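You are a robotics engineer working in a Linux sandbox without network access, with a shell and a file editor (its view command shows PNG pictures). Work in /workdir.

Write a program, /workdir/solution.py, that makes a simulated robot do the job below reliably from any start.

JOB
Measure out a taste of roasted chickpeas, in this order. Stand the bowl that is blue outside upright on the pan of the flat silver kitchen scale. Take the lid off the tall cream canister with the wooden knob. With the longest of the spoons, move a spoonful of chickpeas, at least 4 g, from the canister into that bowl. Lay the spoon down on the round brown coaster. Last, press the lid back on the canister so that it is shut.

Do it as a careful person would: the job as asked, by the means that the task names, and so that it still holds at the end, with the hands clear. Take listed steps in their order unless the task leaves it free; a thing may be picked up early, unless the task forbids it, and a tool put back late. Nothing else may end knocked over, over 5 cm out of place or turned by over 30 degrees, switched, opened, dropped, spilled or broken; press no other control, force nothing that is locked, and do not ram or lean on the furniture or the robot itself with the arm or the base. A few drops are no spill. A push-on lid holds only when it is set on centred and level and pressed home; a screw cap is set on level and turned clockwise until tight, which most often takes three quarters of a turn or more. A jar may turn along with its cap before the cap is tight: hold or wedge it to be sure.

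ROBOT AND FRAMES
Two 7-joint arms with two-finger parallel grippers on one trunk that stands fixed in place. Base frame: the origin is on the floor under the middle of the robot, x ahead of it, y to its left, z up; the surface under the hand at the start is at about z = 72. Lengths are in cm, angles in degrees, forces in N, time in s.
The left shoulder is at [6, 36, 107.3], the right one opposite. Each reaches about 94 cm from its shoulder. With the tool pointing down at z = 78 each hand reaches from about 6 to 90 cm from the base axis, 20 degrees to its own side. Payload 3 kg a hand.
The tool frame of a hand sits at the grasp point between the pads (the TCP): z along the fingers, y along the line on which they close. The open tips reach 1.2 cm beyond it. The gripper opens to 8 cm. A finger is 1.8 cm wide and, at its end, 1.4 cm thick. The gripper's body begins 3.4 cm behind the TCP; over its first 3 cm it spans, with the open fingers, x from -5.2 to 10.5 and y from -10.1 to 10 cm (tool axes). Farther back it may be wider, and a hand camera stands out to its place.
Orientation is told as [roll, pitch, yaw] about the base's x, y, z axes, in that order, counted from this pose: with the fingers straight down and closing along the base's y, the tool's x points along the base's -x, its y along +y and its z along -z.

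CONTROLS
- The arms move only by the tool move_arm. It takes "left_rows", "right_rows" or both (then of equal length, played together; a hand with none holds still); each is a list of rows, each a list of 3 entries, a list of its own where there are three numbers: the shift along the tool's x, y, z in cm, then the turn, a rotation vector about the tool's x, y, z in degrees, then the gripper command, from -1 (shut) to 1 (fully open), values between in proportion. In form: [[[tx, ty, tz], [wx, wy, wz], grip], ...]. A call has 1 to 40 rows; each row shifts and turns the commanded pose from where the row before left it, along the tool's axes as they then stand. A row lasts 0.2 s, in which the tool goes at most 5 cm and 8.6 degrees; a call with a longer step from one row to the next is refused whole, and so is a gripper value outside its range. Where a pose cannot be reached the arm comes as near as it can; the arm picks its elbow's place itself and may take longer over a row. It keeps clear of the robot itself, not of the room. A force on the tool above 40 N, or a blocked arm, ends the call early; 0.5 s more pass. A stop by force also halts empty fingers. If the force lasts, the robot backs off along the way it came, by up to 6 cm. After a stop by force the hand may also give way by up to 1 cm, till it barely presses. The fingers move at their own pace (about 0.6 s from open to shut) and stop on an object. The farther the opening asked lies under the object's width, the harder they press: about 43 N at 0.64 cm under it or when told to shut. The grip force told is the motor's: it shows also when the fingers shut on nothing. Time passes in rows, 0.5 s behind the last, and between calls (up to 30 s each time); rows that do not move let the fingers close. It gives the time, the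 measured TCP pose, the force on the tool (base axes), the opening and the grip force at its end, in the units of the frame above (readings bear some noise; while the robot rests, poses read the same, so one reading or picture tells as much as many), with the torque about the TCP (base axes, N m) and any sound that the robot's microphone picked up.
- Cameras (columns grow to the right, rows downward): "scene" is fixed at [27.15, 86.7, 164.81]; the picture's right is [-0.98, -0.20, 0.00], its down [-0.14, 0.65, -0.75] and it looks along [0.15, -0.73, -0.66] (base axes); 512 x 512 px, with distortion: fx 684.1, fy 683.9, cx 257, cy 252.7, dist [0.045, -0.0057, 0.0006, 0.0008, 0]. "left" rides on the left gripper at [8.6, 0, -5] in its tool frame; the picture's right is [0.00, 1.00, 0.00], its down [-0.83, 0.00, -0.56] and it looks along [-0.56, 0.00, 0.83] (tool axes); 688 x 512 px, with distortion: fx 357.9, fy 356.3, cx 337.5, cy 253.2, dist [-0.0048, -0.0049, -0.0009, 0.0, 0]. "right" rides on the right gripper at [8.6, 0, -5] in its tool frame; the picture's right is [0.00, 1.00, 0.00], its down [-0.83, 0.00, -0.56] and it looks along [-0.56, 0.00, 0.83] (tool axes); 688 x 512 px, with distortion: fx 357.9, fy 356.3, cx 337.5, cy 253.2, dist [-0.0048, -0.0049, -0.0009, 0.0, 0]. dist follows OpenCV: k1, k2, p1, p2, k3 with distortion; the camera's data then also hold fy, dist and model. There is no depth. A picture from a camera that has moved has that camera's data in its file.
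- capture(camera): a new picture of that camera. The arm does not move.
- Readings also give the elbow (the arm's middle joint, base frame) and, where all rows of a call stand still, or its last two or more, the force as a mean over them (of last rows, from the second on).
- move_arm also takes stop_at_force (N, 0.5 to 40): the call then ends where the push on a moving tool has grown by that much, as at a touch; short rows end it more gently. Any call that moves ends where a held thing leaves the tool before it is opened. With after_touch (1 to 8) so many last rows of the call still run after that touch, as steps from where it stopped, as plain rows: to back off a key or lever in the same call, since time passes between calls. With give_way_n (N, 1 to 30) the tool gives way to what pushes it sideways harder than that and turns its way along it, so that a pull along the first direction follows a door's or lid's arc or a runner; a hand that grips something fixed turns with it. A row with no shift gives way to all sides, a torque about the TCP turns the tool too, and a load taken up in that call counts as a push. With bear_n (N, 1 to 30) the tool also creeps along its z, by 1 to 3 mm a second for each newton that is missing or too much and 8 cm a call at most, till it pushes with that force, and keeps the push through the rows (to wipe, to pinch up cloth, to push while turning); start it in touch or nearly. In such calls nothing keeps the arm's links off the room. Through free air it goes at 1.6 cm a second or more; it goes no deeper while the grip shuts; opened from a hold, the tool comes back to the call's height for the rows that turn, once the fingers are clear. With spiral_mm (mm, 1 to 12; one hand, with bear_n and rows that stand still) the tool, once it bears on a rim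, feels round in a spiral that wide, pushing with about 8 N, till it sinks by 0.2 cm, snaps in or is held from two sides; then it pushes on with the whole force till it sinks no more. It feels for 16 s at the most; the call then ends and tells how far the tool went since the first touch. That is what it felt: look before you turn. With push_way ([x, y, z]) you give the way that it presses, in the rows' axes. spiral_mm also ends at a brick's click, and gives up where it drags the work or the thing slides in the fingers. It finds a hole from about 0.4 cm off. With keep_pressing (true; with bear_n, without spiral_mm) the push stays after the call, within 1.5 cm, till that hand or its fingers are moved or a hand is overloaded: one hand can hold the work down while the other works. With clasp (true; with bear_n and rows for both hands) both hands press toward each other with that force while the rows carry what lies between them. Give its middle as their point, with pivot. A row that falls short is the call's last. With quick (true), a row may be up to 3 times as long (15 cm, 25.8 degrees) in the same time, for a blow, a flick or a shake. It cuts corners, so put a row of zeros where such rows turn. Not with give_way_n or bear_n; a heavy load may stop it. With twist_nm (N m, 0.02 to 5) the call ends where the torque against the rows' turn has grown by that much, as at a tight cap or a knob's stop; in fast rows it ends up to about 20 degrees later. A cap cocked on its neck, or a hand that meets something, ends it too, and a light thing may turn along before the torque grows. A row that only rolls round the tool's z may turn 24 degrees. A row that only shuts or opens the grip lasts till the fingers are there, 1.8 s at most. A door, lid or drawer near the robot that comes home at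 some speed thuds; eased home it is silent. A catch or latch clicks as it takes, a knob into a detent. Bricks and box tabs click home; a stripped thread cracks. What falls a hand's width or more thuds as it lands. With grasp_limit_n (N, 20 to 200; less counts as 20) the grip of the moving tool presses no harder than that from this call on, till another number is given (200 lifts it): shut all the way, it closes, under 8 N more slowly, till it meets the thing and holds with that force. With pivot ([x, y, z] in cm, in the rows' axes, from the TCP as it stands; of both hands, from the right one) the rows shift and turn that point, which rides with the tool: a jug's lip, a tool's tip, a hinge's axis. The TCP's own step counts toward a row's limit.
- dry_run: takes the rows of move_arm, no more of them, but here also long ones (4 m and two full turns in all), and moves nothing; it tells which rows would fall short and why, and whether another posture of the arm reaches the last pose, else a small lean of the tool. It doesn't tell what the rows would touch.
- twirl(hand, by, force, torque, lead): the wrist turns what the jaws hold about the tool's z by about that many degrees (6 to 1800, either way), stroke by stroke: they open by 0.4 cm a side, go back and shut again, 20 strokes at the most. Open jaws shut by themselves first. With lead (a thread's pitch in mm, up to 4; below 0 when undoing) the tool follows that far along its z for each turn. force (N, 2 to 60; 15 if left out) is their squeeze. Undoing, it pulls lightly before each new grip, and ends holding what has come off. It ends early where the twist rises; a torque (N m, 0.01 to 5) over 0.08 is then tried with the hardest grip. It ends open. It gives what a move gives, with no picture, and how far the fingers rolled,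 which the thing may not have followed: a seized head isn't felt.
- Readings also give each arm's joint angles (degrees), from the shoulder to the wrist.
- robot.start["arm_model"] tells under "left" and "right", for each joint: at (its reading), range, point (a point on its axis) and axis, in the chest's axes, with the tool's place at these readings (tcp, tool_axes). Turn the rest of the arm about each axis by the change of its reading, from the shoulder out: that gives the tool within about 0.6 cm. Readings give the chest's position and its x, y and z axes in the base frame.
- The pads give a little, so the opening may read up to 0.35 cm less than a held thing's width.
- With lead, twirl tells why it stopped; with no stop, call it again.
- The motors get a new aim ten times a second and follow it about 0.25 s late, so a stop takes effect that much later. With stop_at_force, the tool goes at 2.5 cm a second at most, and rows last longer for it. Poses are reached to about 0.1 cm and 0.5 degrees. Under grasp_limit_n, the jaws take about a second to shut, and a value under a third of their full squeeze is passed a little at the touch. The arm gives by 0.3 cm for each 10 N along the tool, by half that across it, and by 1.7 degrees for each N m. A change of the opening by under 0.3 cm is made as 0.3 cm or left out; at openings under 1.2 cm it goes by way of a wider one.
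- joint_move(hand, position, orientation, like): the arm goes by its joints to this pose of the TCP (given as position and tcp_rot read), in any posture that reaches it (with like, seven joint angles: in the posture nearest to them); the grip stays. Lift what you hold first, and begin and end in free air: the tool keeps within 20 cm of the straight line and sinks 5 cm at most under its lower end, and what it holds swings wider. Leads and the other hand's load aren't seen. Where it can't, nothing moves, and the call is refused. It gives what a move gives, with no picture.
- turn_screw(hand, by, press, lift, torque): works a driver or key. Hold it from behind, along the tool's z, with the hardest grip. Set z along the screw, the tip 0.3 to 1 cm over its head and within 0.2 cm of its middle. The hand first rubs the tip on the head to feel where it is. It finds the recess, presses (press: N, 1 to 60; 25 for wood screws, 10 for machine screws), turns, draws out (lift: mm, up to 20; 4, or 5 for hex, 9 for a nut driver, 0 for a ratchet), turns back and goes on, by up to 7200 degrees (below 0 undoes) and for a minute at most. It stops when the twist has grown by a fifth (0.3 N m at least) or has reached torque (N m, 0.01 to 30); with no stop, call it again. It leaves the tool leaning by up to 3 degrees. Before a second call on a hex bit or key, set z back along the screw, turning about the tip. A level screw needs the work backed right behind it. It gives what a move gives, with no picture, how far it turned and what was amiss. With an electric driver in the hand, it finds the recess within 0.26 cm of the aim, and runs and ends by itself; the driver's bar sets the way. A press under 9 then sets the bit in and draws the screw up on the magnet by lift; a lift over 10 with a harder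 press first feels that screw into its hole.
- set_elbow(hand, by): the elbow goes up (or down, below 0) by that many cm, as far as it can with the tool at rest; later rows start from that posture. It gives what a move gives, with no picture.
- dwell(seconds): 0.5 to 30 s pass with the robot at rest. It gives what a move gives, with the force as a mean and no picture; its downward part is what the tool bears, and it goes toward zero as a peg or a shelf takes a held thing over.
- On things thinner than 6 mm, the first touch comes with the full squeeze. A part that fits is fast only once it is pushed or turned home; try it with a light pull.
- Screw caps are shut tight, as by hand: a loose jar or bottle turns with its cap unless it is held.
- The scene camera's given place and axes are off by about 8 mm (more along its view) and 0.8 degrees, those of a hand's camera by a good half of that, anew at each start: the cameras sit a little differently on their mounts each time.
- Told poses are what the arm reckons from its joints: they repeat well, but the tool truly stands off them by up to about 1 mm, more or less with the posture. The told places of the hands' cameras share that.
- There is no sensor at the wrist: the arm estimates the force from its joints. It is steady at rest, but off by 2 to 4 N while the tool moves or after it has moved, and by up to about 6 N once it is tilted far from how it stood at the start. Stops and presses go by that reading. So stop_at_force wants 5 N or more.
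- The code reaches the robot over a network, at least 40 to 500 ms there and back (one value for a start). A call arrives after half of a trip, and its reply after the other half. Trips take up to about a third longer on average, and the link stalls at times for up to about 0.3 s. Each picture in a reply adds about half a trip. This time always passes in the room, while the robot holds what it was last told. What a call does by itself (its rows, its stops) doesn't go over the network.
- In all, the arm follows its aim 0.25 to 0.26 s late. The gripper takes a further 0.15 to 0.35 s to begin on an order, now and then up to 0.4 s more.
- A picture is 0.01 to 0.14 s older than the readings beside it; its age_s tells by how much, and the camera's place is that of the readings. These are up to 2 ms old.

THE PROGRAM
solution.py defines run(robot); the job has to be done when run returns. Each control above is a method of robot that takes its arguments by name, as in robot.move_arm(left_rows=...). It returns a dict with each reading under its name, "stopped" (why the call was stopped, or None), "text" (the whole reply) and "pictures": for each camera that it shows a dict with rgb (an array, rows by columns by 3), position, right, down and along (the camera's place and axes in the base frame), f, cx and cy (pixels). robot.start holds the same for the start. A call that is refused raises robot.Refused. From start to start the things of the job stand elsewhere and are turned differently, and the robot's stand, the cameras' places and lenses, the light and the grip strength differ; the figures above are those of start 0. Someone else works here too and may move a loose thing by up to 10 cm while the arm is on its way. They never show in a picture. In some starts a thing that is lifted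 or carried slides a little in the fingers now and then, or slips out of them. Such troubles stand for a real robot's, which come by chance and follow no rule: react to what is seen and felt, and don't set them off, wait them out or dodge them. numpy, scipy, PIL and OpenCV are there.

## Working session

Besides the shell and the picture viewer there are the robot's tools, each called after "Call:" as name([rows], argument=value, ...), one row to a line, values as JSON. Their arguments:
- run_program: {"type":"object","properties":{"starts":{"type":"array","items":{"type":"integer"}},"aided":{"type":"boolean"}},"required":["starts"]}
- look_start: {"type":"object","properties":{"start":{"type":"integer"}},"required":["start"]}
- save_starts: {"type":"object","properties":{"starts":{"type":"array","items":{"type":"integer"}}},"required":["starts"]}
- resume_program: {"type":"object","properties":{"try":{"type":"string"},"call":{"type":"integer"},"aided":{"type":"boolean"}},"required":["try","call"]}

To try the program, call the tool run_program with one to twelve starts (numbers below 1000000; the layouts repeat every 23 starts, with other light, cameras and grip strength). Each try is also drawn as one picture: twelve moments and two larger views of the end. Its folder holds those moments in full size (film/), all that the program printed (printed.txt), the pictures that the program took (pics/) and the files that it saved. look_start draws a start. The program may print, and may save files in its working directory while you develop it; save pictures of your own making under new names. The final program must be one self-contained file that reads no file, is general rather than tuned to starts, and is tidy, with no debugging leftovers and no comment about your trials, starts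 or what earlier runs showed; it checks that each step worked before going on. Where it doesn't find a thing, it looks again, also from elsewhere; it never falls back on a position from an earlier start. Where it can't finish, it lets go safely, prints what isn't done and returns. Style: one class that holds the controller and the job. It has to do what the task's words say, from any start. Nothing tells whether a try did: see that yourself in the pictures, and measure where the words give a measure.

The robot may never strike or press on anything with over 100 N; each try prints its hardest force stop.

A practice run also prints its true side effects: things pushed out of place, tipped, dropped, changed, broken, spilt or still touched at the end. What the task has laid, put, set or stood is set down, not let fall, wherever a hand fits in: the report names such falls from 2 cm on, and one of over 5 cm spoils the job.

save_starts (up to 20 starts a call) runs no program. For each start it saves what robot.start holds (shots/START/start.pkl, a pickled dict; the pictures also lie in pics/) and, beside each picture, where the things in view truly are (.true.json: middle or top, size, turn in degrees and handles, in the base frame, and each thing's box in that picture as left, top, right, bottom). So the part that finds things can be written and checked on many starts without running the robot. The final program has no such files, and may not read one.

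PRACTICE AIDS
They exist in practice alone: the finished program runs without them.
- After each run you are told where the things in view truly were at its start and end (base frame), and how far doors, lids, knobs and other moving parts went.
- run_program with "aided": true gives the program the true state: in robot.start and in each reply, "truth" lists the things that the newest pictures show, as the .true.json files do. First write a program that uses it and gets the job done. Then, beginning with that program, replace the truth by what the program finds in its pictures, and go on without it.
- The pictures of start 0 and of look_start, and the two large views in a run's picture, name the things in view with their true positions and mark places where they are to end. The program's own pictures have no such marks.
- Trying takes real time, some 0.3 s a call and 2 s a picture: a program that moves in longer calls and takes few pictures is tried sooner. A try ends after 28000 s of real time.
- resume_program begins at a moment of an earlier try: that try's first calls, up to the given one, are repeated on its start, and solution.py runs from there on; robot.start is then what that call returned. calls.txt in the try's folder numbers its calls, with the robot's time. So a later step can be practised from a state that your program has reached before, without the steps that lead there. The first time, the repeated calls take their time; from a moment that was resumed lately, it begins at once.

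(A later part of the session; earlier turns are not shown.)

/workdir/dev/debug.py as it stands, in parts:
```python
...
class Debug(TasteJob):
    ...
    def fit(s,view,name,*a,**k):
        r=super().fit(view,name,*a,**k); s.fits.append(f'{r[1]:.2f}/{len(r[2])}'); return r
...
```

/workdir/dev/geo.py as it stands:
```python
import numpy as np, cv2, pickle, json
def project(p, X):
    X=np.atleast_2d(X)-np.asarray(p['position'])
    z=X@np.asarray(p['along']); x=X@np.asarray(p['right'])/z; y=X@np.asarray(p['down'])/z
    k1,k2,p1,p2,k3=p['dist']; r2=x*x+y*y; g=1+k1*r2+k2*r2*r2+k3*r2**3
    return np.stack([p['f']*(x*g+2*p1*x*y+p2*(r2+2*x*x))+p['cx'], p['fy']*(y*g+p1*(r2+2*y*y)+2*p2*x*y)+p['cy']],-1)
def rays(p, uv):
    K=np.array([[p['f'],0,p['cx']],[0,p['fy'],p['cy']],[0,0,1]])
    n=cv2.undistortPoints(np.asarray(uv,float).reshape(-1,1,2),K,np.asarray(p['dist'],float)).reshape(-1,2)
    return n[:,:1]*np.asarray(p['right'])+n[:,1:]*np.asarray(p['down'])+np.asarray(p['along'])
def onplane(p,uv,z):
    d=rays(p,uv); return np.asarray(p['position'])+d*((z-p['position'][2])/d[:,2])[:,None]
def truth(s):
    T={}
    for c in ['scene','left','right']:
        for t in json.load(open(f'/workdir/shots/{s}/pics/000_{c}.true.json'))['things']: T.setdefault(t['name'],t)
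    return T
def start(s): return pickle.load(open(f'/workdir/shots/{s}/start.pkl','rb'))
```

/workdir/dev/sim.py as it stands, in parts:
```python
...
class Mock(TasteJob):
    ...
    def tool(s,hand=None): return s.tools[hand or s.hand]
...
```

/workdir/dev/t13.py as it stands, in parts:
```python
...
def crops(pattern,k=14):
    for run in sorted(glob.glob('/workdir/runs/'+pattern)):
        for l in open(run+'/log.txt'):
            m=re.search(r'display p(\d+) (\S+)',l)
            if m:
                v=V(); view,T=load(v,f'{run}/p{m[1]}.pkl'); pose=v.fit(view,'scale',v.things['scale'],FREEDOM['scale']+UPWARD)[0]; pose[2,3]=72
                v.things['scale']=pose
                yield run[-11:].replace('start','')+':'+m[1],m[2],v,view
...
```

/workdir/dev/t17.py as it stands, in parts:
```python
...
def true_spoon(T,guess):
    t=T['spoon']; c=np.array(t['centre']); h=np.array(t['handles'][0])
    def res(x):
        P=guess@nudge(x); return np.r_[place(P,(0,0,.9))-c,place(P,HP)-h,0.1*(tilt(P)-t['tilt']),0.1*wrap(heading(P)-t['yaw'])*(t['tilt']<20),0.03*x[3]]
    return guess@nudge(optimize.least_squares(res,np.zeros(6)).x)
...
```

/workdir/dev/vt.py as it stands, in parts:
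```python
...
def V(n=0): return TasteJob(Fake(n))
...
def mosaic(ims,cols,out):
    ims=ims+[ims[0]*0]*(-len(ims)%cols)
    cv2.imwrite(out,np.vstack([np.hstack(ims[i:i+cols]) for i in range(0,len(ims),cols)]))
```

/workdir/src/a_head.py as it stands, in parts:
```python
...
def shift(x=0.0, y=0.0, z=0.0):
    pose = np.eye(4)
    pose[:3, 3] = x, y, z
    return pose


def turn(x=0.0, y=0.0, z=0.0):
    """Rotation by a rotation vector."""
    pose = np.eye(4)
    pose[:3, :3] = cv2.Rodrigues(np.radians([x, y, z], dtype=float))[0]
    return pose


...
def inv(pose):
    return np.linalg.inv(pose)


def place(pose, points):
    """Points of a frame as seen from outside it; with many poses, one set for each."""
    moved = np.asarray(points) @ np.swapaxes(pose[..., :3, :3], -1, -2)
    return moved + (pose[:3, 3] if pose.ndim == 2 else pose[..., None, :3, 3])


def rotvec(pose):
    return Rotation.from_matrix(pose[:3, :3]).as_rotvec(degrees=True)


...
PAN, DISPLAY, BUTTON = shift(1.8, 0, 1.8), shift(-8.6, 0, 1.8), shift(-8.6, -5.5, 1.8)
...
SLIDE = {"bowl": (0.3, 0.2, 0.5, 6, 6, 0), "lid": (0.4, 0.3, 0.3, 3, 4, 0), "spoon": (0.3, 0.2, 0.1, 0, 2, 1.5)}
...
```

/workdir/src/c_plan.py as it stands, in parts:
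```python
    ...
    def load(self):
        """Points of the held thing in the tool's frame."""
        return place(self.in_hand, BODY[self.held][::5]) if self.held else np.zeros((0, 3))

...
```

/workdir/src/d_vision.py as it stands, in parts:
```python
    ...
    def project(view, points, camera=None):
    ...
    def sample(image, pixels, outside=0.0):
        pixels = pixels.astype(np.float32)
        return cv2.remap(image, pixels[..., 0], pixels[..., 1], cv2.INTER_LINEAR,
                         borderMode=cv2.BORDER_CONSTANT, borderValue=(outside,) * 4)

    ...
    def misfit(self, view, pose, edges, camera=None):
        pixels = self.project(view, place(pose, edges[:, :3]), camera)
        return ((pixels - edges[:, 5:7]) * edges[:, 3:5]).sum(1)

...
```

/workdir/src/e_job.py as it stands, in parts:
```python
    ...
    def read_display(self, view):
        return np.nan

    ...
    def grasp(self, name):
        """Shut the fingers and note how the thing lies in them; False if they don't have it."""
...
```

```bash
cd /workdir && for f in t13 t15 t16 t17 sim t12 t7; do echo "#### $f"; cat dev/$f.py; done
```

```text
#### t13
from vt import *
import re
def crops(pattern,k=14):
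    for run in sorted(glob.glob('/workdir/runs/'+pattern)):
        for l in open(run+'/log.txt'):
            m=re.search(r'display p(\d+) (\S+)',l)
            if m:
                v=V(); view,T=load(v,f'{run}/p{m[1]}.pkl'); pose=v.fit(view,'scale',v.things['scale'],FREEDOM['scale']+UPWARD)[0]; pose[2,3]=72
                v.things['scale']=pose
                yield run[-11:].replace('start','')+':'+m[1],m[2],v,view
if __name__=='__main__':
    ims=[]
    for tag,val,v,view in crops(sys.argv[1]):
        g=block((2,-2),(3.5,-3.5),(0,0)) 
        x,y=np.meshgrid(np.linspace(1.6,-1.6,64),np.linspace(3.3,-3.3,132),indexing='ij')
        im=v.sample(view['picture']['rgb'],v.project(view,place(v.things['scale']@DISPLAY,np.dstack([x,y,0*x]))))[...,::-1]
        im=np.pad(im,((14,0),(0,2),(0,0))).copy(); cv2.putText(im,tag+' '+val,(2,11),0,0.4,(0,255,255)); ims.append(im)
    mosaic(ims,9,'m0.png')
#### t15
# true slide of the held thing: error of the rigid model, and of the tracked model, in the tool's frame
from vt import *
import re
C={'bowl':3.4,'lid':2.2,'spoon':.9}
for run in sorted(glob.glob('/workdir/runs/'+sys.argv[1])):
    out=''
    L=open(run+'/log.txt').read().split('\n')
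    for l in L:
        m=re.search(r'(hold|grasp) p(\d+) (\w+) (True|\[)',l)
        if not m or m[3] not in sys.argv[2:]: continue
        d=pickle.load(open(f'{run}/p{m[2]}.pkl','rb')); v=V(); v.reading=d['read']; t=v.tool(d['hand']); T={x['name']:x for x in d['truth']}.get(NAMES[m[3]])
        if not T: continue
        c=place(inv(t),np.array(T['centre']))
        if m[1]=='grasp': c0=c; out+=f'\n {run[-2:]} {m[3]}:'; continue
        e=re.search(r'err=\[(.*?)\] tilt=(\S+)',l); e3=t[:3,:3].T@np.array(eval(e[1]))
        out+=f" p{m[2]}({c[0]-c0[0]:.1f} {c[1]-c0[1]:.1f} {c[2]-c0[2]:.1f}|{e3[2]:.1f} {e[2]})"
    print(out.strip('\n').replace('-0.0','0').replace('0.0','0').replace('0.','.'))
#### t16
from vt import *
import re
errs=[]
for run in sorted(glob.glob('/workdir/runs/'+sys.argv[1])):
    out=''
    for l in open(run+'/log.txt'):
        m=re.search(r'(hold|grasp) p(\d+) spoon (True|\[)',l)
        if not m: continue
        d=pickle.load(open(f'{run}/p{m[2]}.pkl','rb'))
        if m[1]=='grasp':
            v=V(); view,T=load(v,f'{run}/p{m[2]}.pkl'); v.set_jaws=lambda o:None; v.grasp('spoon'); ih,b=v.in_hand,v.hold_bias
            c0=place(inv(v.tool()),np.array(T['spoon']['centre'])); e0=place(ih,(0,0,.9))-c0; out+=f'\n{run[-2:]} b{rotvec(b)[1]:.0f}:'; ih0=ih; continue
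        view,T=load(v,f'{run}/p{m[2]}.pkl'); v.in_hand=ih; v.things['spoon']=v.tool()@ih; v.check_hold(); ih=v.in_hand
        if 'spoon' not in T: continue
        c=place(inv(v.tool()),np.array(T['spoon']['centre'])); ang=lambda c:np.degrees(np.arctan2(c[2]-0.5,c[0]))
        true=ang(c)-ang(c0); est=-rotvec(ih@inv(ih0))[1]; e=place(ih,(0,0,.9))-c-e0; errs.append(est-true)
        out+=f" {true:.0f}/{est:.0f}({np.linalg.norm(e):.1f})"
    print(out.strip('\n'))
print(np.std(errs),np.abs(errs).max())
#### t17
from vt import *
def true_spoon(T,guess):
    t=T['spoon']; c=np.array(t['centre']); h=np.array(t['handles'][0])
    def res(x):
        P=guess@nudge(x); return np.r_[place(P,(0,0,.9))-c,place(P,HP)-h,0.1*(tilt(P)-t['tilt']),0.1*wrap(heading(P)-t['yaw'])*(t['tilt']<20),0.03*x[3]]
    return guess@nudge(optimize.least_squares(res,np.zeros(6)).x)
HP=(-2.65,0,0.8)
if __name__=='__main__':
  for run,ps in (('47',(27,28,29,31,34,36,39)),('51',(38,39,46,49,52)),('46',(44,49,59))):
    for i,p in enumerate(ps):
        d=pickle.load(open(f'/workdir/runs/010_start{run}/p{p}.pkl','rb')); v=V(); view,T=load(v,f'/workdir/runs/010_start{run}/p{p}.pkl')
        P=inv(v.tool())@true_spoon(T,v.things['spoon'])
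        if i==0: P0=P; continue
        D=P@inv(P0); a=rotvec(D); R=D[np.ix_((0,2),(0,2))]
        print(run,p,a.round(0),D[:3,3].round(2),np.linalg.solve(np.eye(2)-R,D[[0,2],3]).round(1) if abs(a[1])>6 else '',T['spoon']['tilt'],d['read'][d['hand']+'_gripper_force'],d['read'][d['hand']+'_gripper_width'])
#### sim
# kinematic mock: plans every layout with true poses, reports margins
from vt import *
K=pickle.load(open('clutter.pkl','rb'))
SC={s:tuple(np.round(tpose(truth(s),'scale')[:2,3])) for s in range(23)}
def clutter(s):
    o=min(K,key=lambda o:np.abs(np.subtract(SC[o],SC[s])).sum()); d=np.round(np.subtract(SC[s],SC[o])/CELL).astype(int)
    return ndimage.shift(K[o],(*d,0),order=0,mode='nearest')
class Mock(TasteJob):
    def __init__(s,n):
        super().__init__(Fake(n)); T=truth(n); s.things={k:tpose(T,k) for k in NAMES}; s.clutter=clutter(n); s.out=[]; s.rows=0; s.reading=dict(s.reading)
        s.tools={h:s.stance(h,*SURVEY[-1]) for h in HANDS}; s.worst=9
        p=np.vstack([place(q,BODY[k]) for k,q in s.things.items()]); p=p[p[:,2]<74,:2]; s.table_box=p.min(0),p.max(0)
    def tool(s,hand=None): return s.tools[hand or s.hand]
    def send(s,paths,**o):
        for h,p in paths.items():
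            for a,b in zip([s.tools[h],*p],p):
                d=inv(a)@b; assert np.linalg.norm(d[:3,3])<5 and np.linalg.norm(rotvec(d))<8.6,(d[:3,3],rotvec(d))
            s.worst=min(s.worst,s.arm_room(h,np.array(p)).min()); s.tools[h]=p[-1]; s.rows+=len(p)+4
            if s.held in('bowl',): s.high=max(getattr(s,'high',0),max((q@s.in_hand)[2,3] for q in p)-72)
        if s.held: s.things[s.held]=s.tool()@s.in_hand
        s.last_sound='snap'
    def look(s,*a,**k): return True
    def survey(s): pass
    def check_hold(s): pass
    def fill_depth(s,*a): return float(os.environ.get('FILL',5))
    def weigh(s):
        for _ in s.lookouts(place(s.things['scale']@DISPLAY,(-4,0,0)),(26,)): s.g=getattr(s,'g',300)+9; return s.g
    def grasp(s,name):
        s.held=name; s.in_hand=inv(s.tool())@s.things[name]; g=inv(s.in_hand)
        s.out.append(f"{s.hand[0]}:{name}{s.room(s.hand,s.tool()[None],('coaster',))[0]:.1f}"+(f"(s{g[0,3]+9.45:.1f} b{180-tilt(g):.0f})" if name=='spoon' else '')); return True
    def best_heading(s,t,path=np.eye(4)[None],ignore=()):
        r=super().best_heading(t,path,ignore); x=f"h{heading(r):.0f}/{s.room(s.hand,s.holding(r@path),ignore).min():.1f}"
        if s.out[-1]!=x: s.out.append(x)
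        return r
    def free_place(s,*a):
        r=super().free_place(*a); s.out.append(f"put({r[0,3]:.0f},{r[1,3]:.0f})c{s.clearance(place(r,BODY[s.held])).min():.1f}"); s.spot=r; return r
    def set_down(s,pose,*a):
        n=s.held; super().set_down(pose,*a); s.things[n]=pose
if __name__=='__main__':
  for n in map(int,sys.argv[1:]) if sys.argv[1:] else range(23):
    m=Mock(n); t0=time.time()
    try: m.run()
    except RuntimeError as e: m.out.append('FAIL '+str(e))
    print(n,' '.join(m.out),f'| {m.rows/5:.0f}s cpu{time.time()-t0:.0f} arm{m.worst:.1f} hi{m.high:.1f}')
#### t12
from vt import *
from scipy.spatial.transform import Slerp
hx=np.linspace(-9.45,3.5,60); H=np.array([(x,s*np.interp(x,HANDLE[:,0],HANDLE[:,1]),np.interp(x,HANDLE[:,0],HANDLE[:,2])-0.1) for x in hx for s in(-1,1)])
S=np.vstack([spoon_bowl(),H])
F=np.vstack([block((-.9,.9),(-1.9,1.9),(0,1.2),0.3),block((-1.2,1.2),(-3,3),(-2,-2),0.5),HAND])
def gap(p):
    r=np.hypot(p[...,0],p[...,1]); return np.hypot(np.maximum(np.abs(r-5.2)-0.1,0),np.maximum(p[...,2]-13.5,0)).min(-1)
for D in (6,6.5,7.2,7.8):
    P=scoop_path(D); out=[]; outf=[]
    for a,b in zip(P[:-1],P[1:]):
        ta,tb=a@SPOON_TIP,b@SPOON_TIP
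        Q=np.array([shift(*(ta[:3,3]*(1-u)+tb[:3,3]*u))@turn(y=rotvec(ta)[1]*(1-u)+rotvec(tb)[1]*u)@inv(SPOON_TIP) for u in np.linspace(0,1,12)])
        out.append(gap(place(Q,S)).min()); outf.append([gap(place(Q@g,F)).min() for g in SCOOP_GRIPS])
    print(D,np.round(out,2),np.round(np.min(outf,0),2),[round(rotvec(p)[1]) for p in P])
#### t7
from vt import *
ims=[]
for a in sys.argv[1:]:
    r,p=a.split(':'); v=V(); view,T=load(v,glob.glob(f'/workdir/runs/{r.replace("_","_start")}/p{int(p):02d}.pkl')[0])
    im=view['picture']['rgb'][...,::-1].copy(); cv2.putText(im,a,(5,15),0,0.5,(0,255,255)); ims.append(im)
mosaic(ims,2,'m0.png')
```

```bash
cd /workdir/dev && python3 t17.py; python3 t16.py '010*'; cat ../runs/010_start47/log.txt | grep -E "hold|grasp|STEP|ERROR" | cut -c1-220
```

```text
47 28 [ 0. -0. -0.] [-0.    0.01 -0.01]  0 25.2 0.93
47 29 [ 1. -8. -1.] [0.11 0.02 0.18] [-1.2  0.8] 2 24.4 0.96
47 31 [  0. -19.  -1.] [ 0.23 -0.04  0.27] [-0.7  0.8] 5 24.6 0.93
47 34 [  0. -18.  -0.] [0.19 0.02 0.3 ] [-0.9  0.8] 6 24.6 0.93
47 36 [  1. -29.  -1.] [ 0.3  -0.01  0.44] [-0.7  0.8] 5 24.3 0.93
47 39 [  1. -33.  -1.] [0.14 0.01 0.45] [-0.7  0.5] 13 25.0 0.93
51 39 [-0. -0.  0.] [ 0.07 -0.03 -0.02]  0 31.2 0.98
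51 46 [ 0. -2.  0.] [-0.02  0.07  0.03]  5 30.9 0.98
51 49 [  0. -23.  -0.] [0.1  0.04 0.2 ] [-0.4  0.4] 15 30.7 0.98
51 52 [  0. -29.  -0.] [0.07 0.01 0.22] [-0.4  0.3] 11 31.0 0.94
46 49 [-0. -6.  0.] [0.04 0.01 0.14]  4 21.6 0.98
46 59 [ -0. -10.   1.] [0.04 0.06 0.18] [-1.1  0.4] 8 22.6 0.98
46 b-1: -1/-0(0.1)
46 b-0: 2/2(0.4)
46 b-2: -0/-0(0.0) 1/-2(0.0) 8/1(0.2) 9/1(0.1) 7/1(0.2) 8/1(0.2) 12/4(0.4)
47 b-0: -0/0(0.0) 9/8(0.1) 21/17(0.1) 20/17(0.1) 30/32(0.3) 37/58(1.5)
48 b-4: 0/-0(0.1) 2/-0(0.5) 1/6(0.8) 5/6(0.6) 6/6(0.6) 6/6(0.6)
49 b-2: -1/0(0.1) -0/-3(0.2) 0/-3(0.2) 1/-3(0.2) 6/2(0.2) 7/2(0.2)

51 b-1: 0/0(0.1)
51 b3:
51 b-1: 0/-0(0.1) 3/2(0.3) 3/2(0.3) 3/2(0.3) 26/18(0.4) 33/30(0.4)
52 b-2: 0/-0(0.1) 1/-0(0.1) 5/0(0.1) 4/0(0.1) 4/0(0.1) 10/-0(0.2)
53 b-3: 0/0(0.1) 2/0(0.2) 2/-1(0.2) 1/-1(0.2) 1/-1(0.2) 2/-1(0.1)
4.589081171471125 21.19768632528001
[0 0s] STEP survey
[9 10s] STEP stand_bowl
[25 47s] grasp p12 bowl True ['0.86/96', '0.86/96'] err=[0.1, 0.01, 0.0] tilt=0/0 in_hand [ 0.17 -5.68  7.16] bias [-0.05 -0.03 -0.06] [-0.1  0.1  0. ]
[27 49s] hold p13 bowl ['0.00/13', '0.86/109'] [ 0.02 -0.09  0.04] [-4.8  0.3  0. ] err=[0.11, 0.1, -0.01] tilt=5/5
[29 56s] hold p14 bowl ['0.41/51', '0.72/92'] [-0.15 -0.01 -0.01] [-0.2 -0.4  0. ] err=[-0.06, -0.1, -0.03] tilt=1/1
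[37 68s] STEP open_canister
[45 81s] grasp p20 lid True ['0.56/74', '0.61/80'] err=[0.01, -0.02, 0.0] tilt=0/0 in_hand [-0.03  0.01  3.91] bias [0.01 0.02 0.04] [ 1.7 -1.1  0. ]
[47 84s] hold p21 lid ['0.87/114', '0.85/111'] [ 0. -0.  0.] [ 0.  0. -0.] err=[0.07, -0.0, 0.06] tilt=0/0
[49 89s] hold p22 lid ['0.30/39', '0.96/127'] [-0.02 -0.05  0.14] [3.3 0.7 0.1] err=[-0.02, -0.04, 0.01] tilt=3/4
[55 99s] STEP serve
[64 113s] grasp p27 spoon True ['0.97/192', '0.97/191'] err=[0.07, -0.05, 0.0] tilt=0/0 yaw=0 in_hand [2.46 0.02 3.59] bias [0.01 0.   0.1 ] [-0.  -0.1  0. ]
[66 115s] hold p28 spoon ['0.94/184', '0.98/192'] [ 0.  0. -0.] [-0. -0. -0.] err=[0.08, -0.01, -0.01] tilt=0/0 yaw=0
[68 120s] hold p29 spoon ['0.69/134', '0.95/190'] [ 0.13 -0.04  0.13] [ 0.  -7.7 -0.5] err=[0.06, 0.03, 0.08] tilt=2/2 yaw=-0
[76 146s] hold p31 spoon ['0.46/92', '0.81/155'] [0.14 0.04 0.15] [-0.  -9.7  0.4] err=[0.18, 0.02, 0.14] tilt=3/5 yaw=-0
[83 159s] ERROR the scale can't be read, so one spoonful may be too little ['serve:1010']
[86 164s] hold p34 spoon ['0.91/175', '0.91/174'] [-0. -0.  0.] [-0. -0. -0.] err=[0.08, 0.06, 0.12] tilt=6/6 yaw=-0
[94 190s] hold p36 spoon ['0.42/80', '0.49/97'] [-0. -0.  0.] [-0. -0. -0.] err=[0.17, -0.08, 0.79] tilt=6/5 yaw=-1
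[101 202s] STEP rest_spoon
[103 209s] hold p39 spoon ['0.36/69', '0.49/90'] [-0. -0.  0.] [-0. -0. -0.] err=[0.35, -0.12, 1.25] tilt=2/13 yaw=-1
[110 218s] STEP shut_canister
[119 242s] grasp p45 lid True ['0.89/118', '0.94/124'] err=[-0.01, -0.09, 0.0] tilt=0/0 in_hand [-0.06  0.01  3.98] bias [-0.02 -0.02 -0.21] [-0.7  0.7  0. ]
[121 244s] hold p46 lid ['0.94/123', '0.95/125'] [0. 0. 0.] [ 0. -0.  0.] err=[-0.02, -0.02, 0.0] tilt=0/0
[123 249s] hold p47 lid ['0.92/120', '0.92/121'] [0. 0. 0.] [ 0. -0.  0.] err=[0.0, -0.03, -0.04] tilt=0/0
[131 264s] STEP withdraw
```

```bash
cd /workdir/dev && python3 t13.py '010*' && python3 -c "
import cv2; im=cv2.imread('m0.png'); print(im.shape)"
```

```text
(234, 1206, 3)
```

View /workdir/dev/m0.png

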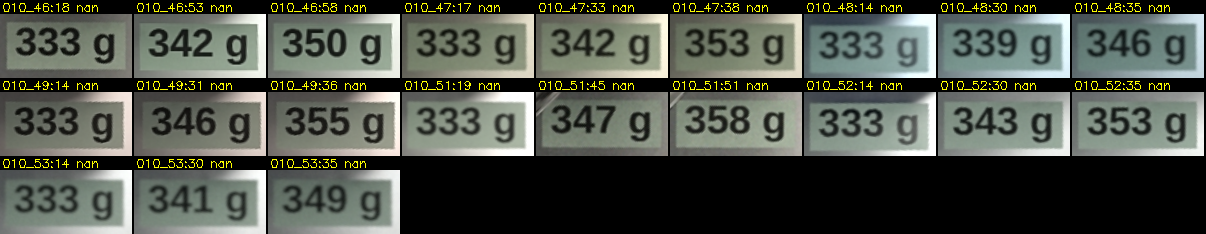

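```bash
cd /workdir/dev && cat > t18.py <<'E'
from t13 import *
vals=[333,342,350,333,342,353,333,339,346,333,346,355,333,347,358,333,343,353,333,341,349]
K=40
ims=[]
for (tag,val,v,view),n in zip(crops('010*'),vals):
    x,y=np.meshgrid(np.arange(64,-64,-1)/K,np.arange(132,-132,-1)/K,indexing='ij')
    im=v.sample(view['picture']['rgb'].astype(np.float32).mean(2),v.project(view,place(v.things['scale']@DISPLAY,np.dstack([x,y,0*x]))))
    ims.append(im)
ref=ims[1]; mask=np.zeros(ref.shape,np.uint8); mask[16:112,18:72]=1; mask[16:112,172:246]=1
al=[]
for im,n in zip(ims,vals):
    s=cv2.matchTemplate(im,ref[25:95,20:68],cv2.TM_CCOEFF_NORMED)[:50,:45]; i,j=np.unravel_index(s.argmax(),s.shape)
    g=cv2.matchTemplate(im,ref[40:108,178:230],cv2.TM_CCOEFF_NORMED); gi,gj=np.unravel_index(g.argmax(),g.shape)
    print(n,i-25,j-20,gi-40,gj-178,s.max().round(2))
    M=cv2.estimateAffinePartial2D(np.float32([[j+24,i+35],[gj+26,gi+34]]),np.float32([[44,60],[204,74]]))[0]
    a=cv2.warpAffine(im,M,im.shape[::-1],borderMode=cv2.BORDER_REPLICATE); c=a[25:95,20:160]; lo,hi=np.percentile(c,8),np.percentile(c,80)
    al.append(np.clip((hi-a)/(hi-lo),0,1))
pickle.dump((al,vals),open('digits.pkl','wb'))
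m=np.mean([a for a,n in zip(al,vals) if n==333],0)
for k in (1,2):
    s=cv2.matchTemplate(m.astype(np.float32),m[25:95,20:64].astype(np.float32),cv2.TM_CCOEFF_NORMED)[25]; print(np.argmax(s[20+44*k-10:20+44*k+10])+44*k-10)
print(np.nonzero(m[:,25:150].max(1)>0.5)[0],np.nonzero(m[35:85].max(0)>0.5)[0])
E
python3 t18.py; fc-list | grep -i -E "liberation|arimo|dejavu" | head -5
```

```text
333 -3 2 -3 3 0.98
342 0 0 0 0 1.0
350 0 0 0 0 0.98
333 0 0 -1 1 0.98
342 0 0 0 1 0.98
353 0 0 0 1 0.98
333 4 1 5 2 0.97
339 0 0 0 1 0.98
346 0 0 0 1 0.97
333 0 -1 0 -1 0.98
346 1 6 1 6 0.99
355 1 5 1 5 0.98
333 0 0 0 0 0.98
347 -3 1 -3 3 0.98
358 -3 1 -2 3 0.98
333 4 0 4 1 0.98
343 1 1 0 2 0.98
353 1 1 0 2 0.98
333 0 -1 0 0 0.97
341 0 0 0 0 0.97
349 0 0 0 0 0.97
46
90
[ 0  1  2  3  4  5  6  7  8  9 10 11 12 13 14 15 16 30 31 32 33 34 35 36
 37 38 39 40 41 42 43 44 45 46 47 48 49 50 51 52 53 54 55 56 57 58 59 60
 61 62 63 64 65 66 67 68 69 70 71 72 73 74 75 76 77 78 79 80 81 82 83 84
 85] [ 30  31  32  33  34  35  36  37  38  39  40  41  42  43  44  45  46  47
  48  49  50  51  52  53  54  55  56  57  58  59  60  61  62  63  64  65
  66  67  68  75  76  77  78  79  80  81  82  83  84  85  86  87  88  89
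  90  91  92  93  94  95  96  97  98  99 100 101 102 103 104 105 106 107
 108 109 110 111 112 119 120 121 122 123 124 125 126 127 128 129 130 131
 132 133 134 135 136 137 138 139 140 141 142 143 144 145 146 147 148 149
 150 151 152 153 154 155 156 187 188 189 190 191 192 193 194 195 196 197
 198 199 200 201 202 203 204 205 206 207 208 209 210 211 212 213 214 215
 216 217 218 219 220 221 222 223]bash: fc-list: command not found
```

```bash
cd /workdir/dev && cat > t19.py <<'E'
import pickle,numpy as np,cv2
al,vals=pickle.load(open('digits.pkl','rb'))
G={d:[] for d in range(10)}
for a,n in zip(al,vals):
    for k,c in enumerate(str(n)): G[int(c)].append(a[28:88,27+45*k:72+45*k])
rows=['']*12
for d in range(10):
    m=np.mean(G[d],0); m=m.reshape(12,5,9,5).mean((1,3)); m=np.clip((m-0.1)/(np.percentile(m,90)-0.1),0,1)
    for r in range(12): rows[r]+=''.join('.+#'[int(round(2*x))] for x in m[r])+' '
print('\n'.join(r.rstrip() for r in rows))
E
python3 t19.py
```

```text
..++++... ...+++... ..++++... ..++++... .....++.. .+++++++. ...+++... ++++++++. ..++++... ..++++...
.+#####.. .++##+... .+#####+. .+#####+. ....+##+. .#######. .+#####.. +#######. .+#####.. .+####+..
.##+.+#+. .+###+... +##+.+#+. +##+++##. ...+###+. .##+..... .##+++#+. .+++++#+. +##..+#+. +##++##+.
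+##..+#+. .+++#+... .++..+##. .++..+##. ...####+. .##...... .##...... .....+#.. +#+..+#+. +#+..+#+.
+#+...##. ...+#+... .....+#+. .....+#+. ..+#++#+. .##++++.. +#+.++... ....+#+.. .##..+#+. +#+...##.
+#+...##. ...+#+... ....+##.. ...+##+.. .+#+.+#+. .######+. +######.. ....##... ..####+.. +##..+##.
+#+...##. ...+#+... ...+##+.. ...+###+. .#+..+#+. .++..+##. +##+.+#+. ...+#+... .+#++##+. .+##+###.
+#+...##. ...+#+... ..+##.... .....+##. +#+++##+. ......##+ +#+...##. ...##.... +#+...##. ..++++##.
.#+..+#+. ...+#+... .+#+..... .++...##+ +#######+ ......##+ +#+...##. ..+#+.... +#+...##. ......#+.
.##+.+#+. ...+#+... +##+..... +##+.+##. .....##+. .##+.+##. .##+.+#+. ..+#+.... +#+..+##. .++..+#+.
.+####+.. .++####+. +#######. .+#####+. .....+#.. .+#####+. .+#####.. ..##+.... .###+##+. .+####+..
...+++... .+++++++. .+++++++. ..++++... ......+.. ..++++... ...+++... ..++..... ..++++... ..++++...
```

```bash
cd /workdir/dev && tail -4 ../src/a_head.py | cat -A | cut -c1-80; head -3 ../src/b_motion.py; python3 - <<'E'
s=open('e7.py').read()
s=s.replace("""sub('src/a_head.py',('''

class TasteJob:''','''
# The""","""open('/workdir/src/a_head.py','a').write(('''@@# The""").replace("""

class TasteJob:'''))""","""
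'''))""")
open('e7.py','w').write(s)
E
cat e7.py | head -14
```

```text
GAP = {"bowl": 3.5, "lid": 4.6, "spoon": 2.6}$
GRIP_WIDTH = {"bowl": (0.25, 1.6), "lid": (0.7, 2.4), "spoon": (0.2, 1.4)}$
HOVER, GUARD_N, LEAST_ROOM, DIG, WANTED_GRAMS = 13.0, 7.0, 0.4, 2.3, 5$
POUR = tip_path(BOWL_HEIGHT, (2, -3.0, -6), (2, 2, 20), (1, 4.5, 58))$


class TasteJob:
from sub import *
art=open('glyphs.txt').read()
open('/workdir/src/a_head.py','a').write(('''@@# The display's digits at 8 cells to the cm, and as pictures of twice that size.
FONT = """
'''+art+'''"""
DIGITS = [cv2.resize(np.float32([[".+#".index(c) for c in row] for row in FONT.split()[digit::10]]), None, fx=2, fy=2)
          for digit in range(10)]

'''))
sub('src/e_job.py',('''    def read_display(self, view):
        return np.nan
''','''    def read_display(self, view):
        """The three digits that the scale shows, or NaN if they aren't clear."""
        x, y = np.mgrid[21:-21:-1, 49:-22:-1] / 16
```

```bash
cd /workdir/dev && sed -i "s/'''@@# The/'''# The/" e7.py && python3 e7.py && sed -i '${/^$/d}' ../src/a_head.py && cat > t20.py <<'E'
from t13 import *
vals=[333,342,350,333,342,353,333,339,346,333,346,355,333,347,358,333,343,353,333,341,349]
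src=open('/workdir/src/e_job.py').read(); i=src.index('    def read_display'); code=src[i:src.index('\n    def ',i)].replace('        return float','        self.dbg=(row,column,np.sort(match,1)[:,-2:].astype(float).round(2).tolist())\n        return float')
exec('class X(TasteJob):\n'+code)
for (tag,val,v,view) in crops(sys.argv[1]):
    print(tag,X.read_display(v,view),*v.dbg)
E
python3 t20.py '010*'
```

```text
010_46:18 333.0 6 8 [[0.69, 0.9], [0.7, 0.92], [0.74, 0.93]]
010_46:53 342.0 7 7 [[0.68, 0.9], [0.29, 0.9], [0.59, 0.91]]
010_46:58 350.0 7 7 [[0.7, 0.91], [0.68, 0.92], [0.73, 0.94]]
010_47:17 333.0 7 7 [[0.7, 0.92], [0.71, 0.93], [0.75, 0.95]]
010_47:33 342.0 7 7 [[0.68, 0.91], [0.31, 0.94], [0.62, 0.93]]
010_47:38 353.0 7 7 [[0.67, 0.91], [0.67, 0.92], [0.73, 0.94]]
010_48:14 333.0 9 8 [[0.77, 0.95], [0.78, 0.94], [0.78, 0.91]]
010_48:30 339.0 7 7 [[0.7, 0.94], [0.71, 0.94], [0.76, 0.92]]
010_48:35 346.0 7 8 [[0.78, 0.94], [0.33, 0.92], [0.79, 0.95]]
010_49:14 333.0 7 7 [[0.74, 0.92], [0.76, 0.92], [0.78, 0.92]]
010_49:31 346.0 7 10 [[0.76, 0.92], [0.34, 0.9], [0.79, 0.93]]
010_49:36 355.0 7 9 [[0.65, 0.88], [0.7, 0.91], [0.75, 0.93]]
010_51:19 333.0 7 7 [[0.72, 0.94], [0.75, 0.95], [0.78, 0.95]]
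010_51:45 347.0 6 8 [[0.75, 0.93], [0.32, 0.93], [0.53, 0.95]]
010_51:51 358.0 6 8 [[0.76, 0.94], [0.73, 0.95], [0.76, 0.94]]
010_52:14 333.0 8 8 [[0.75, 0.9], [0.77, 0.92], [0.75, 0.87]]
010_52:30 343.0 7 8 [[0.77, 0.94], [0.35, 0.93], [0.78, 0.93]]
010_52:35 353.0 7 8 [[0.76, 0.95], [0.78, 0.95], [0.78, 0.94]]
010_53:14 333.0 7 7 [[0.73, 0.95], [0.75, 0.96], [0.76, 0.96]]
010_53:30 341.0 7 7 [[0.7, 0.95], [0.33, 0.97], [0.53, 0.92]]
010_53:35 349.0 7 7 [[0.69, 0.95], [0.32, 0.97], [0.77, 0.94]]
```

```bash
cd /workdir/dev && sed -i 's/match.max(1).min() > 0.75/match.max(1).min() > 0.8/' ../src/e_job.py && cat > t21.py <<'E'
from t17 import *
import re
PIN=shift(-0.6,0,0.7)
FR=eval(sys.argv[2]) if sys.argv[2:] else (0.1,0.15,0.05,0,1.5,1.5)
errs=[]
for run in sorted(glob.glob('/workdir/runs/'+sys.argv[1])):
    for l in open(run+'/log.txt'):
        m=re.search(r'(hold|grasp) p(\d+) spoon (True|\[)',l)
        if not m: continue
        v=V(); view,T=load(v,f'{run}/p{m[2]}.pkl')
        if 'spoon' not in T: continue
        if m[1]=='grasp':
            v.set_jaws=lambda o:None; v.grasp('spoon'); ih=v.in_hand; pose=v.tool()@ih
            seen=inv(v.tool())@v.fit(view,'spoon',pose,SLIDE['spoon'],0.6,inv(ih))[0]
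            P0=inv(v.tool())@true_spoon(T,pose); continue
        P=inv(v.tool())@true_spoon(T,v.things['spoon']); true=rotvec(P@inv(P0))[1]
        out=[]
        for a in range(8,-48,-4):
            st=v.tool()@PIN@turn(y=a)@inv(PIN)@seen
            p,s,e=v.fit(view,'spoon',st,np.array(FR),0.4,inv(st)@v.tool()@PIN)
            out.append((s,rotvec(inv(v.tool())@p@inv(seen))[1],len(e)))
        b=max(out); errs.append(b[1]-true)
        print(run[-2:],m[2],f'true {true:.0f} best {b[1]:.0f} {b[0]:.2f} |',' '.join(f'{a:.0f}:{100*s:.0f}' for s,a,n in out if s>b[0]-0.25))
print(np.std(errs),np.abs(errs).max())
E
python3 t21.py '010*'
```

```text
46 32 true -0 best 0 0.83 | 1:81 0:83 -1:79
46 40 true -4 best 1 0.60 | 1:60 0:59 -4:48 -7:48 -11:54 -14:49 -24:35 -28:42 -31:43 -35:39
46 45 true 4 best 1 0.98 | 1:98 1:98 0:96 -1:95 -7:90 -11:90 -16:78 -17:76
46 46 true 4 best -1 0.95 | 1:95 1:95 0:94 -1:95 -7:91 -11:83 -17:79 -20:82 -24:73 -31:72 -41:82 -43:89
46 49 true -6 best -5 0.98 | -4:98 -4:98 -5:96 -5:98 -6:96 -8:91
46 51 true -5 best -4 0.97 | -4:97 -5:96 -5:97 -5:96 -6:94 -7:95
46 54 true -1 best -4 0.99 | 5:86 -1:88 -4:99 -5:97 -6:97 -12:86 -16:86 -18:86 -24:75 -44:79
46 56 true -5 best -4 0.94 | -4:94 -4:92 -5:93 -5:93 -6:92 -7:91 -13:84 -33:71
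46 59 true -10 best -10 0.91 | 2:71 -1:73 -5:84 -8:88 -10:90 -10:91 -12:89 -20:78 -25:71 -32:70 -36:69 -45:69
47 28 true -0 best 1 0.98 | 1:98 0:98 0:97 -0:97 -7:79
47 29 true -8 best -8 0.96 | 2:74 -2:75 -8:96 -8:96 -11:74 -17:77 -20:79 -24:74 -45:72
47 31 true -19 best -17 0.78 | -14:65 -17:78 -18:78 -20:74 -24:64 -27:62 -33:67 -36:55
47 34 true -18 best -18 0.93 | -13:69 -18:93 -18:93 -24:74 -28:78 -33:77 -36:73
47 36 true -29 best -28 0.77 | -23:65 -27:74 -28:77 -33:66 -36:63 -40:55
47 39 true -33 best -32 0.74 | -21:49 -25:57 -29:59 -32:74 -35:74 -40:68 -43:65
48 25 true 0 best 1 1.00 | 2:97 1:100 -1:99 -4:99 -7:97 -10:88 -14:77 -18:75
48 26 true -0 best 1 0.97 | 5:95 1:97 -2:96 -5:92 -8:94 -13:90 -16:93 -19:80 -25:80 -28:79 -31:73 -37:82 -40:77 -43:76
48 28 true -0 best 0 0.91 | 2:89 0:91 -2:90 -4:89 -7:89 -13:72 -17:67 -27:67 -29:69
48 31 true -4 best -4 0.97 | 3:92 -0:96 -2:96 -4:97 -9:94 -11:91 -15:88 -20:82 -24:73 -27:82
48 33 true -4 best -7 0.89 | 1:84 -1:85 -3:84 -4:84 -7:89 -9:86 -19:67 -27:67
48 36 true -7 best -7 0.91 | 6:83 1:82 -3:88 -5:90 -7:91 -14:79 -18:81 -21:82 -24:78 -29:69 -36:70 -40:72 -44:70
49 25 true 0 best 1 0.88 | 1:88 1:88 0:87 -1:87 -6:81 -10:82 -15:82 -19:71 -23:67 -28:68
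49 26 true 1 best -0 0.89 | 6:84 1:84 1:84 -0:89 -9:83 -13:78 -16:78 -20:78 -24:74 -27:72 -32:74 -35:72 -40:79 -44:79
49 29 true -0 best 0 0.95 | 1:94 0:95 0:95 -1:95 -6:86 -12:83
49 32 true 0 best -3 0.88 | 9:79 6:77 -3:88 -1:86 -9:82 -12:81 -17:77 -20:81 -24:78 -28:72 -32:77 -35:74 -40:72 -44:76
49 34 true -6 best -4 0.94 | -4:93 -4:94 -5:92 -5:92 -10:84 -15:76
49 37 true -5 best -3 0.88 | 8:77 -1:83 -3:88 -4:87 -8:77 -12:78 -14:76 -21:66 -25:67 -28:69 -32:69 -36:66 -39:64 -45:83
51 30 true 0 best 1 0.99 | 1:99 0:98 -0:96 -0:97 -4:94 -10:88 -16:75
51 39 true -0 best 0 0.99 | 0:99 0:97 -0:97 -1:98 -4:92 -10:89
51 40 true -2 best -2 0.97 | 4:88 -1:97 -2:97 -2:97 -7:86 -11:83 -15:81 -20:84 -24:80 -28:76 -32:75 -45:87
51 43 true -2 best -4 0.92 | -1:91 -2:90 -2:91 -3:91 -4:92 -11:88 -15:81 -21:68 -23:68
51 46 true -2 best -4 0.97 | -0:96 -1:96 -2:96 -3:97 -4:97 -12:83 -17:83 -19:83 -24:81 -29:76 -32:79 -36:75 -45:79
51 49 true -23 best -21 0.88 | -2:63 -7:70 -11:69 -14:68 -18:87 -21:88 -23:86 -29:81 -32:72 -36:66 -40:68 -44:69
51 52 true -29 best -29 0.87 | -18:63 -22:63 -29:87 -32:69 -35:64 -41:66
52 25 true -0 best -1 0.98 | 1:97 1:97 -0:97 -1:98 -7:89 -10:88 -14:79 -18:74
52 26 true -0 best -0 0.97 | 1:97 1:97 -0:97 -1:97 -6:90 -11:86 -15:84 -20:82 -23:75 -41:75 -43:79
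52 28 true -2 best -1 0.92 | -1:92 -2:87 -2:85 -3:84 -5:81 -12:80 -16:75 -21:72 -24:73 -28:69
52 31 true -2 best -1 0.99 | 3:87 -1:98 -1:99 -2:98 -3:98 -11:87 -15:82 -20:82 -24:78 -44:80
52 33 true -3 best -1 0.88 | -1:88 -1:87 -2:85 -3:82 -5:80 -11:79 -15:71 -22:63 -32:64
52 36 true -8 best -3 0.90 | 2:80 -3:90 -4:87 -4:85 -6:81 -10:76 -18:81 -21:75 -25:71 -30:69 -32:68 -36:70 -39:67 -46:72
53 25 true -0 best 1 0.99 | 1:99 0:99 -1:98 -2:99 -6:92 -9:89 -15:78 -18:76
53 26 true 0 best -4 0.95 | 5:93 4:90 -1:94 -4:95 -7:90 -13:90 -15:89 -18:87 -23:84 -41:84
53 28 true -0 best 1 0.93 | 1:93 -0:93 -2:91 -5:92 -7:90 -10:87 -18:73 -20:69
53 31 true -0 best -1 0.97 | 4:92 4:87 -1:97 -4:91 -9:90 -12:84 -14:85 -19:81 -23:72 -27:73 -41:72 -45:80
53 33 true -1 best -4 0.91 | 1:89 0:89 -1:88 -4:91 -7:87 -10:86 -22:67
53 36 true -1 best 3 0.82 | 3:82 2:78 -1:77 -4:80 -8:78 -12:75 -17:73 -21:66 -24:67 -27:68 -31:64 -36:61 -41:68 -45:69
2.0679891335387164 5.271729579653816
```

```bash
cd /workdir/dev && cat > t22.py <<'E'
from t17 import *
import re
PIN=shift(-0.6,0,0.7)
FR=eval(sys.argv[2]) if sys.argv[2:] else (0.1,0.15,0.05,0,1.5,1.5)
R=[]
for run in sorted(glob.glob('/workdir/runs/'+sys.argv[1])):
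    for l in open(run+'/log.txt'):
        m=re.search(r'(hold|grasp) p(\d+) spoon (True|\[)',l)
        if not m: continue
        v=V(); view,T=load(v,f'{run}/p{m[2]}.pkl')
        if 'spoon' not in T: continue
        if m[1]=='grasp':
            v.set_jaws=lambda o:None; v.grasp('spoon'); ih=v.in_hand; pose=v.tool()@ih
            seen=inv(v.tool())@v.fit(view,'spoon',pose,np.array(FR),0.6,inv(ih)@PIN)[0]
            P0=inv(v.tool())@true_spoon(T,pose); continue
        P=inv(v.tool())@true_spoon(T,v.things['spoon']); true=rotvec(P@inv(P0))[1]
        out=[]
        for a in range(8,-48,-4):
            st=v.tool()@PIN@turn(y=a)@inv(PIN)@seen
            p,s,e=v.fit(view,'spoon',st,np.array(FR),0.4,inv(st)@v.tool()@PIN)
            out.append((s,rotvec(inv(v.tool())@p@inv(seen))[1],v.misfit(view,p,e),e[:,8]))
        R.append((run[-2:],m[2],true,out))
pickle.dump(R,open('droop.pkl','wb'))
def ev(name,f):
    er=[];mg=[]
    for r,p,true,out in R:
        sc=np.array([f(*o) for o in out]); a=np.array([o[1] for o in out]); b=sc.argmax(); er.append(a[b]-true)
        mg.append(sc[np.abs(a-true)<7].max()/sc[np.abs(a-true)>11].max())
    print(name,np.std(er).round(1),np.abs(er).max().round(1),np.sort(mg)[:6].round(2),np.median(mg).round(2))
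ev('support',lambda s,a,m,k:s)
ev('count',lambda s,a,m,k:s*len(m))
for sg in (1,1.5,2.5):
    ev(f's{sg}',lambda s,a,m,k:s*np.exp(-(m/sg)**2).mean())
    ev(f'n{sg}',lambda s,a,m,k:np.exp(-(m/sg)**2).sum())
    ev(f'sn{sg}',lambda s,a,m,k:s*np.exp(-(m/sg)**2).sum())
E
python3 t22.py '010*'; python3 t22.py '010*' '(0.2,0.2,0.1,0,2,1.5)'
```

```text
support 2.0 5.3 [1.05 1.05 1.06 1.07 1.07 1.08] 1.2
count 2.3 7.0 [1.03 1.04 1.06 1.08 1.08 1.11] 1.47
s1 11.8 40.3 [0.71 0.73 0.75 0.78 0.79 0.8 ] 1.12
n1 11.2 36.0 [0.7  0.72 0.75 0.78 0.78 0.79] 1.12
sn1 8.8 36.0 [0.72 0.75 0.84 0.87 0.93 0.96] 1.39
s1.5 12.6 43.0 [0.74 0.82 0.83 0.86 0.87 0.87] 1.13
n1.5 9.5 29.1 [0.8  0.8  0.81 0.86 0.86 0.89] 1.05
sn1.5 6.7 24.6 [0.8  0.84 0.91 0.93 0.95 0.95] 1.32
s2.5 12.0 43.0 [0.87 0.88 0.92 0.93 0.95 0.96] 1.14
n2.5 7.6 24.6 [0.9  0.91 0.91 0.92 0.93 0.93] 1.09
sn2.5 5.3 21.8 [0.9  0.94 0.94 0.98 0.98 1.  ] 1.39
support 2.4 7.4 [1.04 1.04 1.05 1.06 1.08 1.08] 1.15
count 2.9 8.7 [1.   1.03 1.04 1.09 1.1  1.11] 1.29
s1 12.3 40.4 [0.69 0.72 0.73 0.8  0.8  0.8 ] 1.08
n1 11.0 28.9 [0.67 0.68 0.7  0.76 0.77 0.84] 1.06
sn1 7.0 25.0 [0.72 0.74 0.85 0.89 0.9  0.94] 1.26
s1.5 13.0 42.8 [0.81 0.82 0.83 0.87 0.87 0.89] 1.07
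n1.5 9.7 27.8 [0.78 0.8  0.81 0.85 0.89 0.89] 1.04
sn1.5 5.7 21.4 [0.81 0.82 0.93 0.95 0.97 0.98] 1.25
s2.5 10.5 42.8 [0.92 0.93 0.94 0.94 0.96 0.97] 1.09
n2.5 7.8 25.0 [0.86 0.92 0.93 0.93 0.93 0.94] 1.06
sn2.5 4.2 14.2 [0.88 0.89 0.96 0.96 1.   1.02] 1.2
```

```bash
cd /workdir/dev && ls ../runs/010_start48 | grep -v '^p[0-9]'; cat > t23.py <<'E'
from vt import *
import re
ims=[]
for run in sorted(glob.glob('/workdir/runs/'+sys.argv[1])):
    for l in open(run+'/log.txt'):
        m=re.search(r'(hold|display) p(\d+) (spoon|nan|\d)',l)
        if not m: continue
        v=V(); view,T=load(v,f'{run}/p{m[2]}.pkl')
        if v.held!='spoon': continue
        P=v.things['spoon']
        x,y=np.meshgrid(np.linspace(3.0,9.9,69),np.linspace(-2.4,2.4,48),indexing='ij')
        px=v.project(view,place(P,np.dstack([x,y,0*x+1.2]))); im=v.sample(view['picture']['rgb'],px)
        lg=v.sample(view['log'],px)-np.median(view['log'][view['hidden']==0],axis=0)*0
        inside=((x-6.43)/2.6)**2+(y/1.6)**2<1
        o=(lg[...,0]-lg[...,2]); share=(o[inside]>0.3).mean()
        im=np.pad(cv2.resize(im[...,::-1],None,fx=1.5,fy=1.5),((24,0),(0,2),(0,0))).copy(); cv2.putText(im,run[-2:]+':'+m[2],(2,10),0,0.35,(0,255,255)); cv2.putText(im,f'{share:.2f} {np.median(o[inside]):.2f}',(2,21),0,0.35,(0,255,0)); ims.append(im)
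mosaic(ims,16,'m0.png')
E
python3 t23.py '010*'
```

```text
calls.txt
film
film.png
log.txt
pics
printed.txt
solution.py
survey.pkl
```

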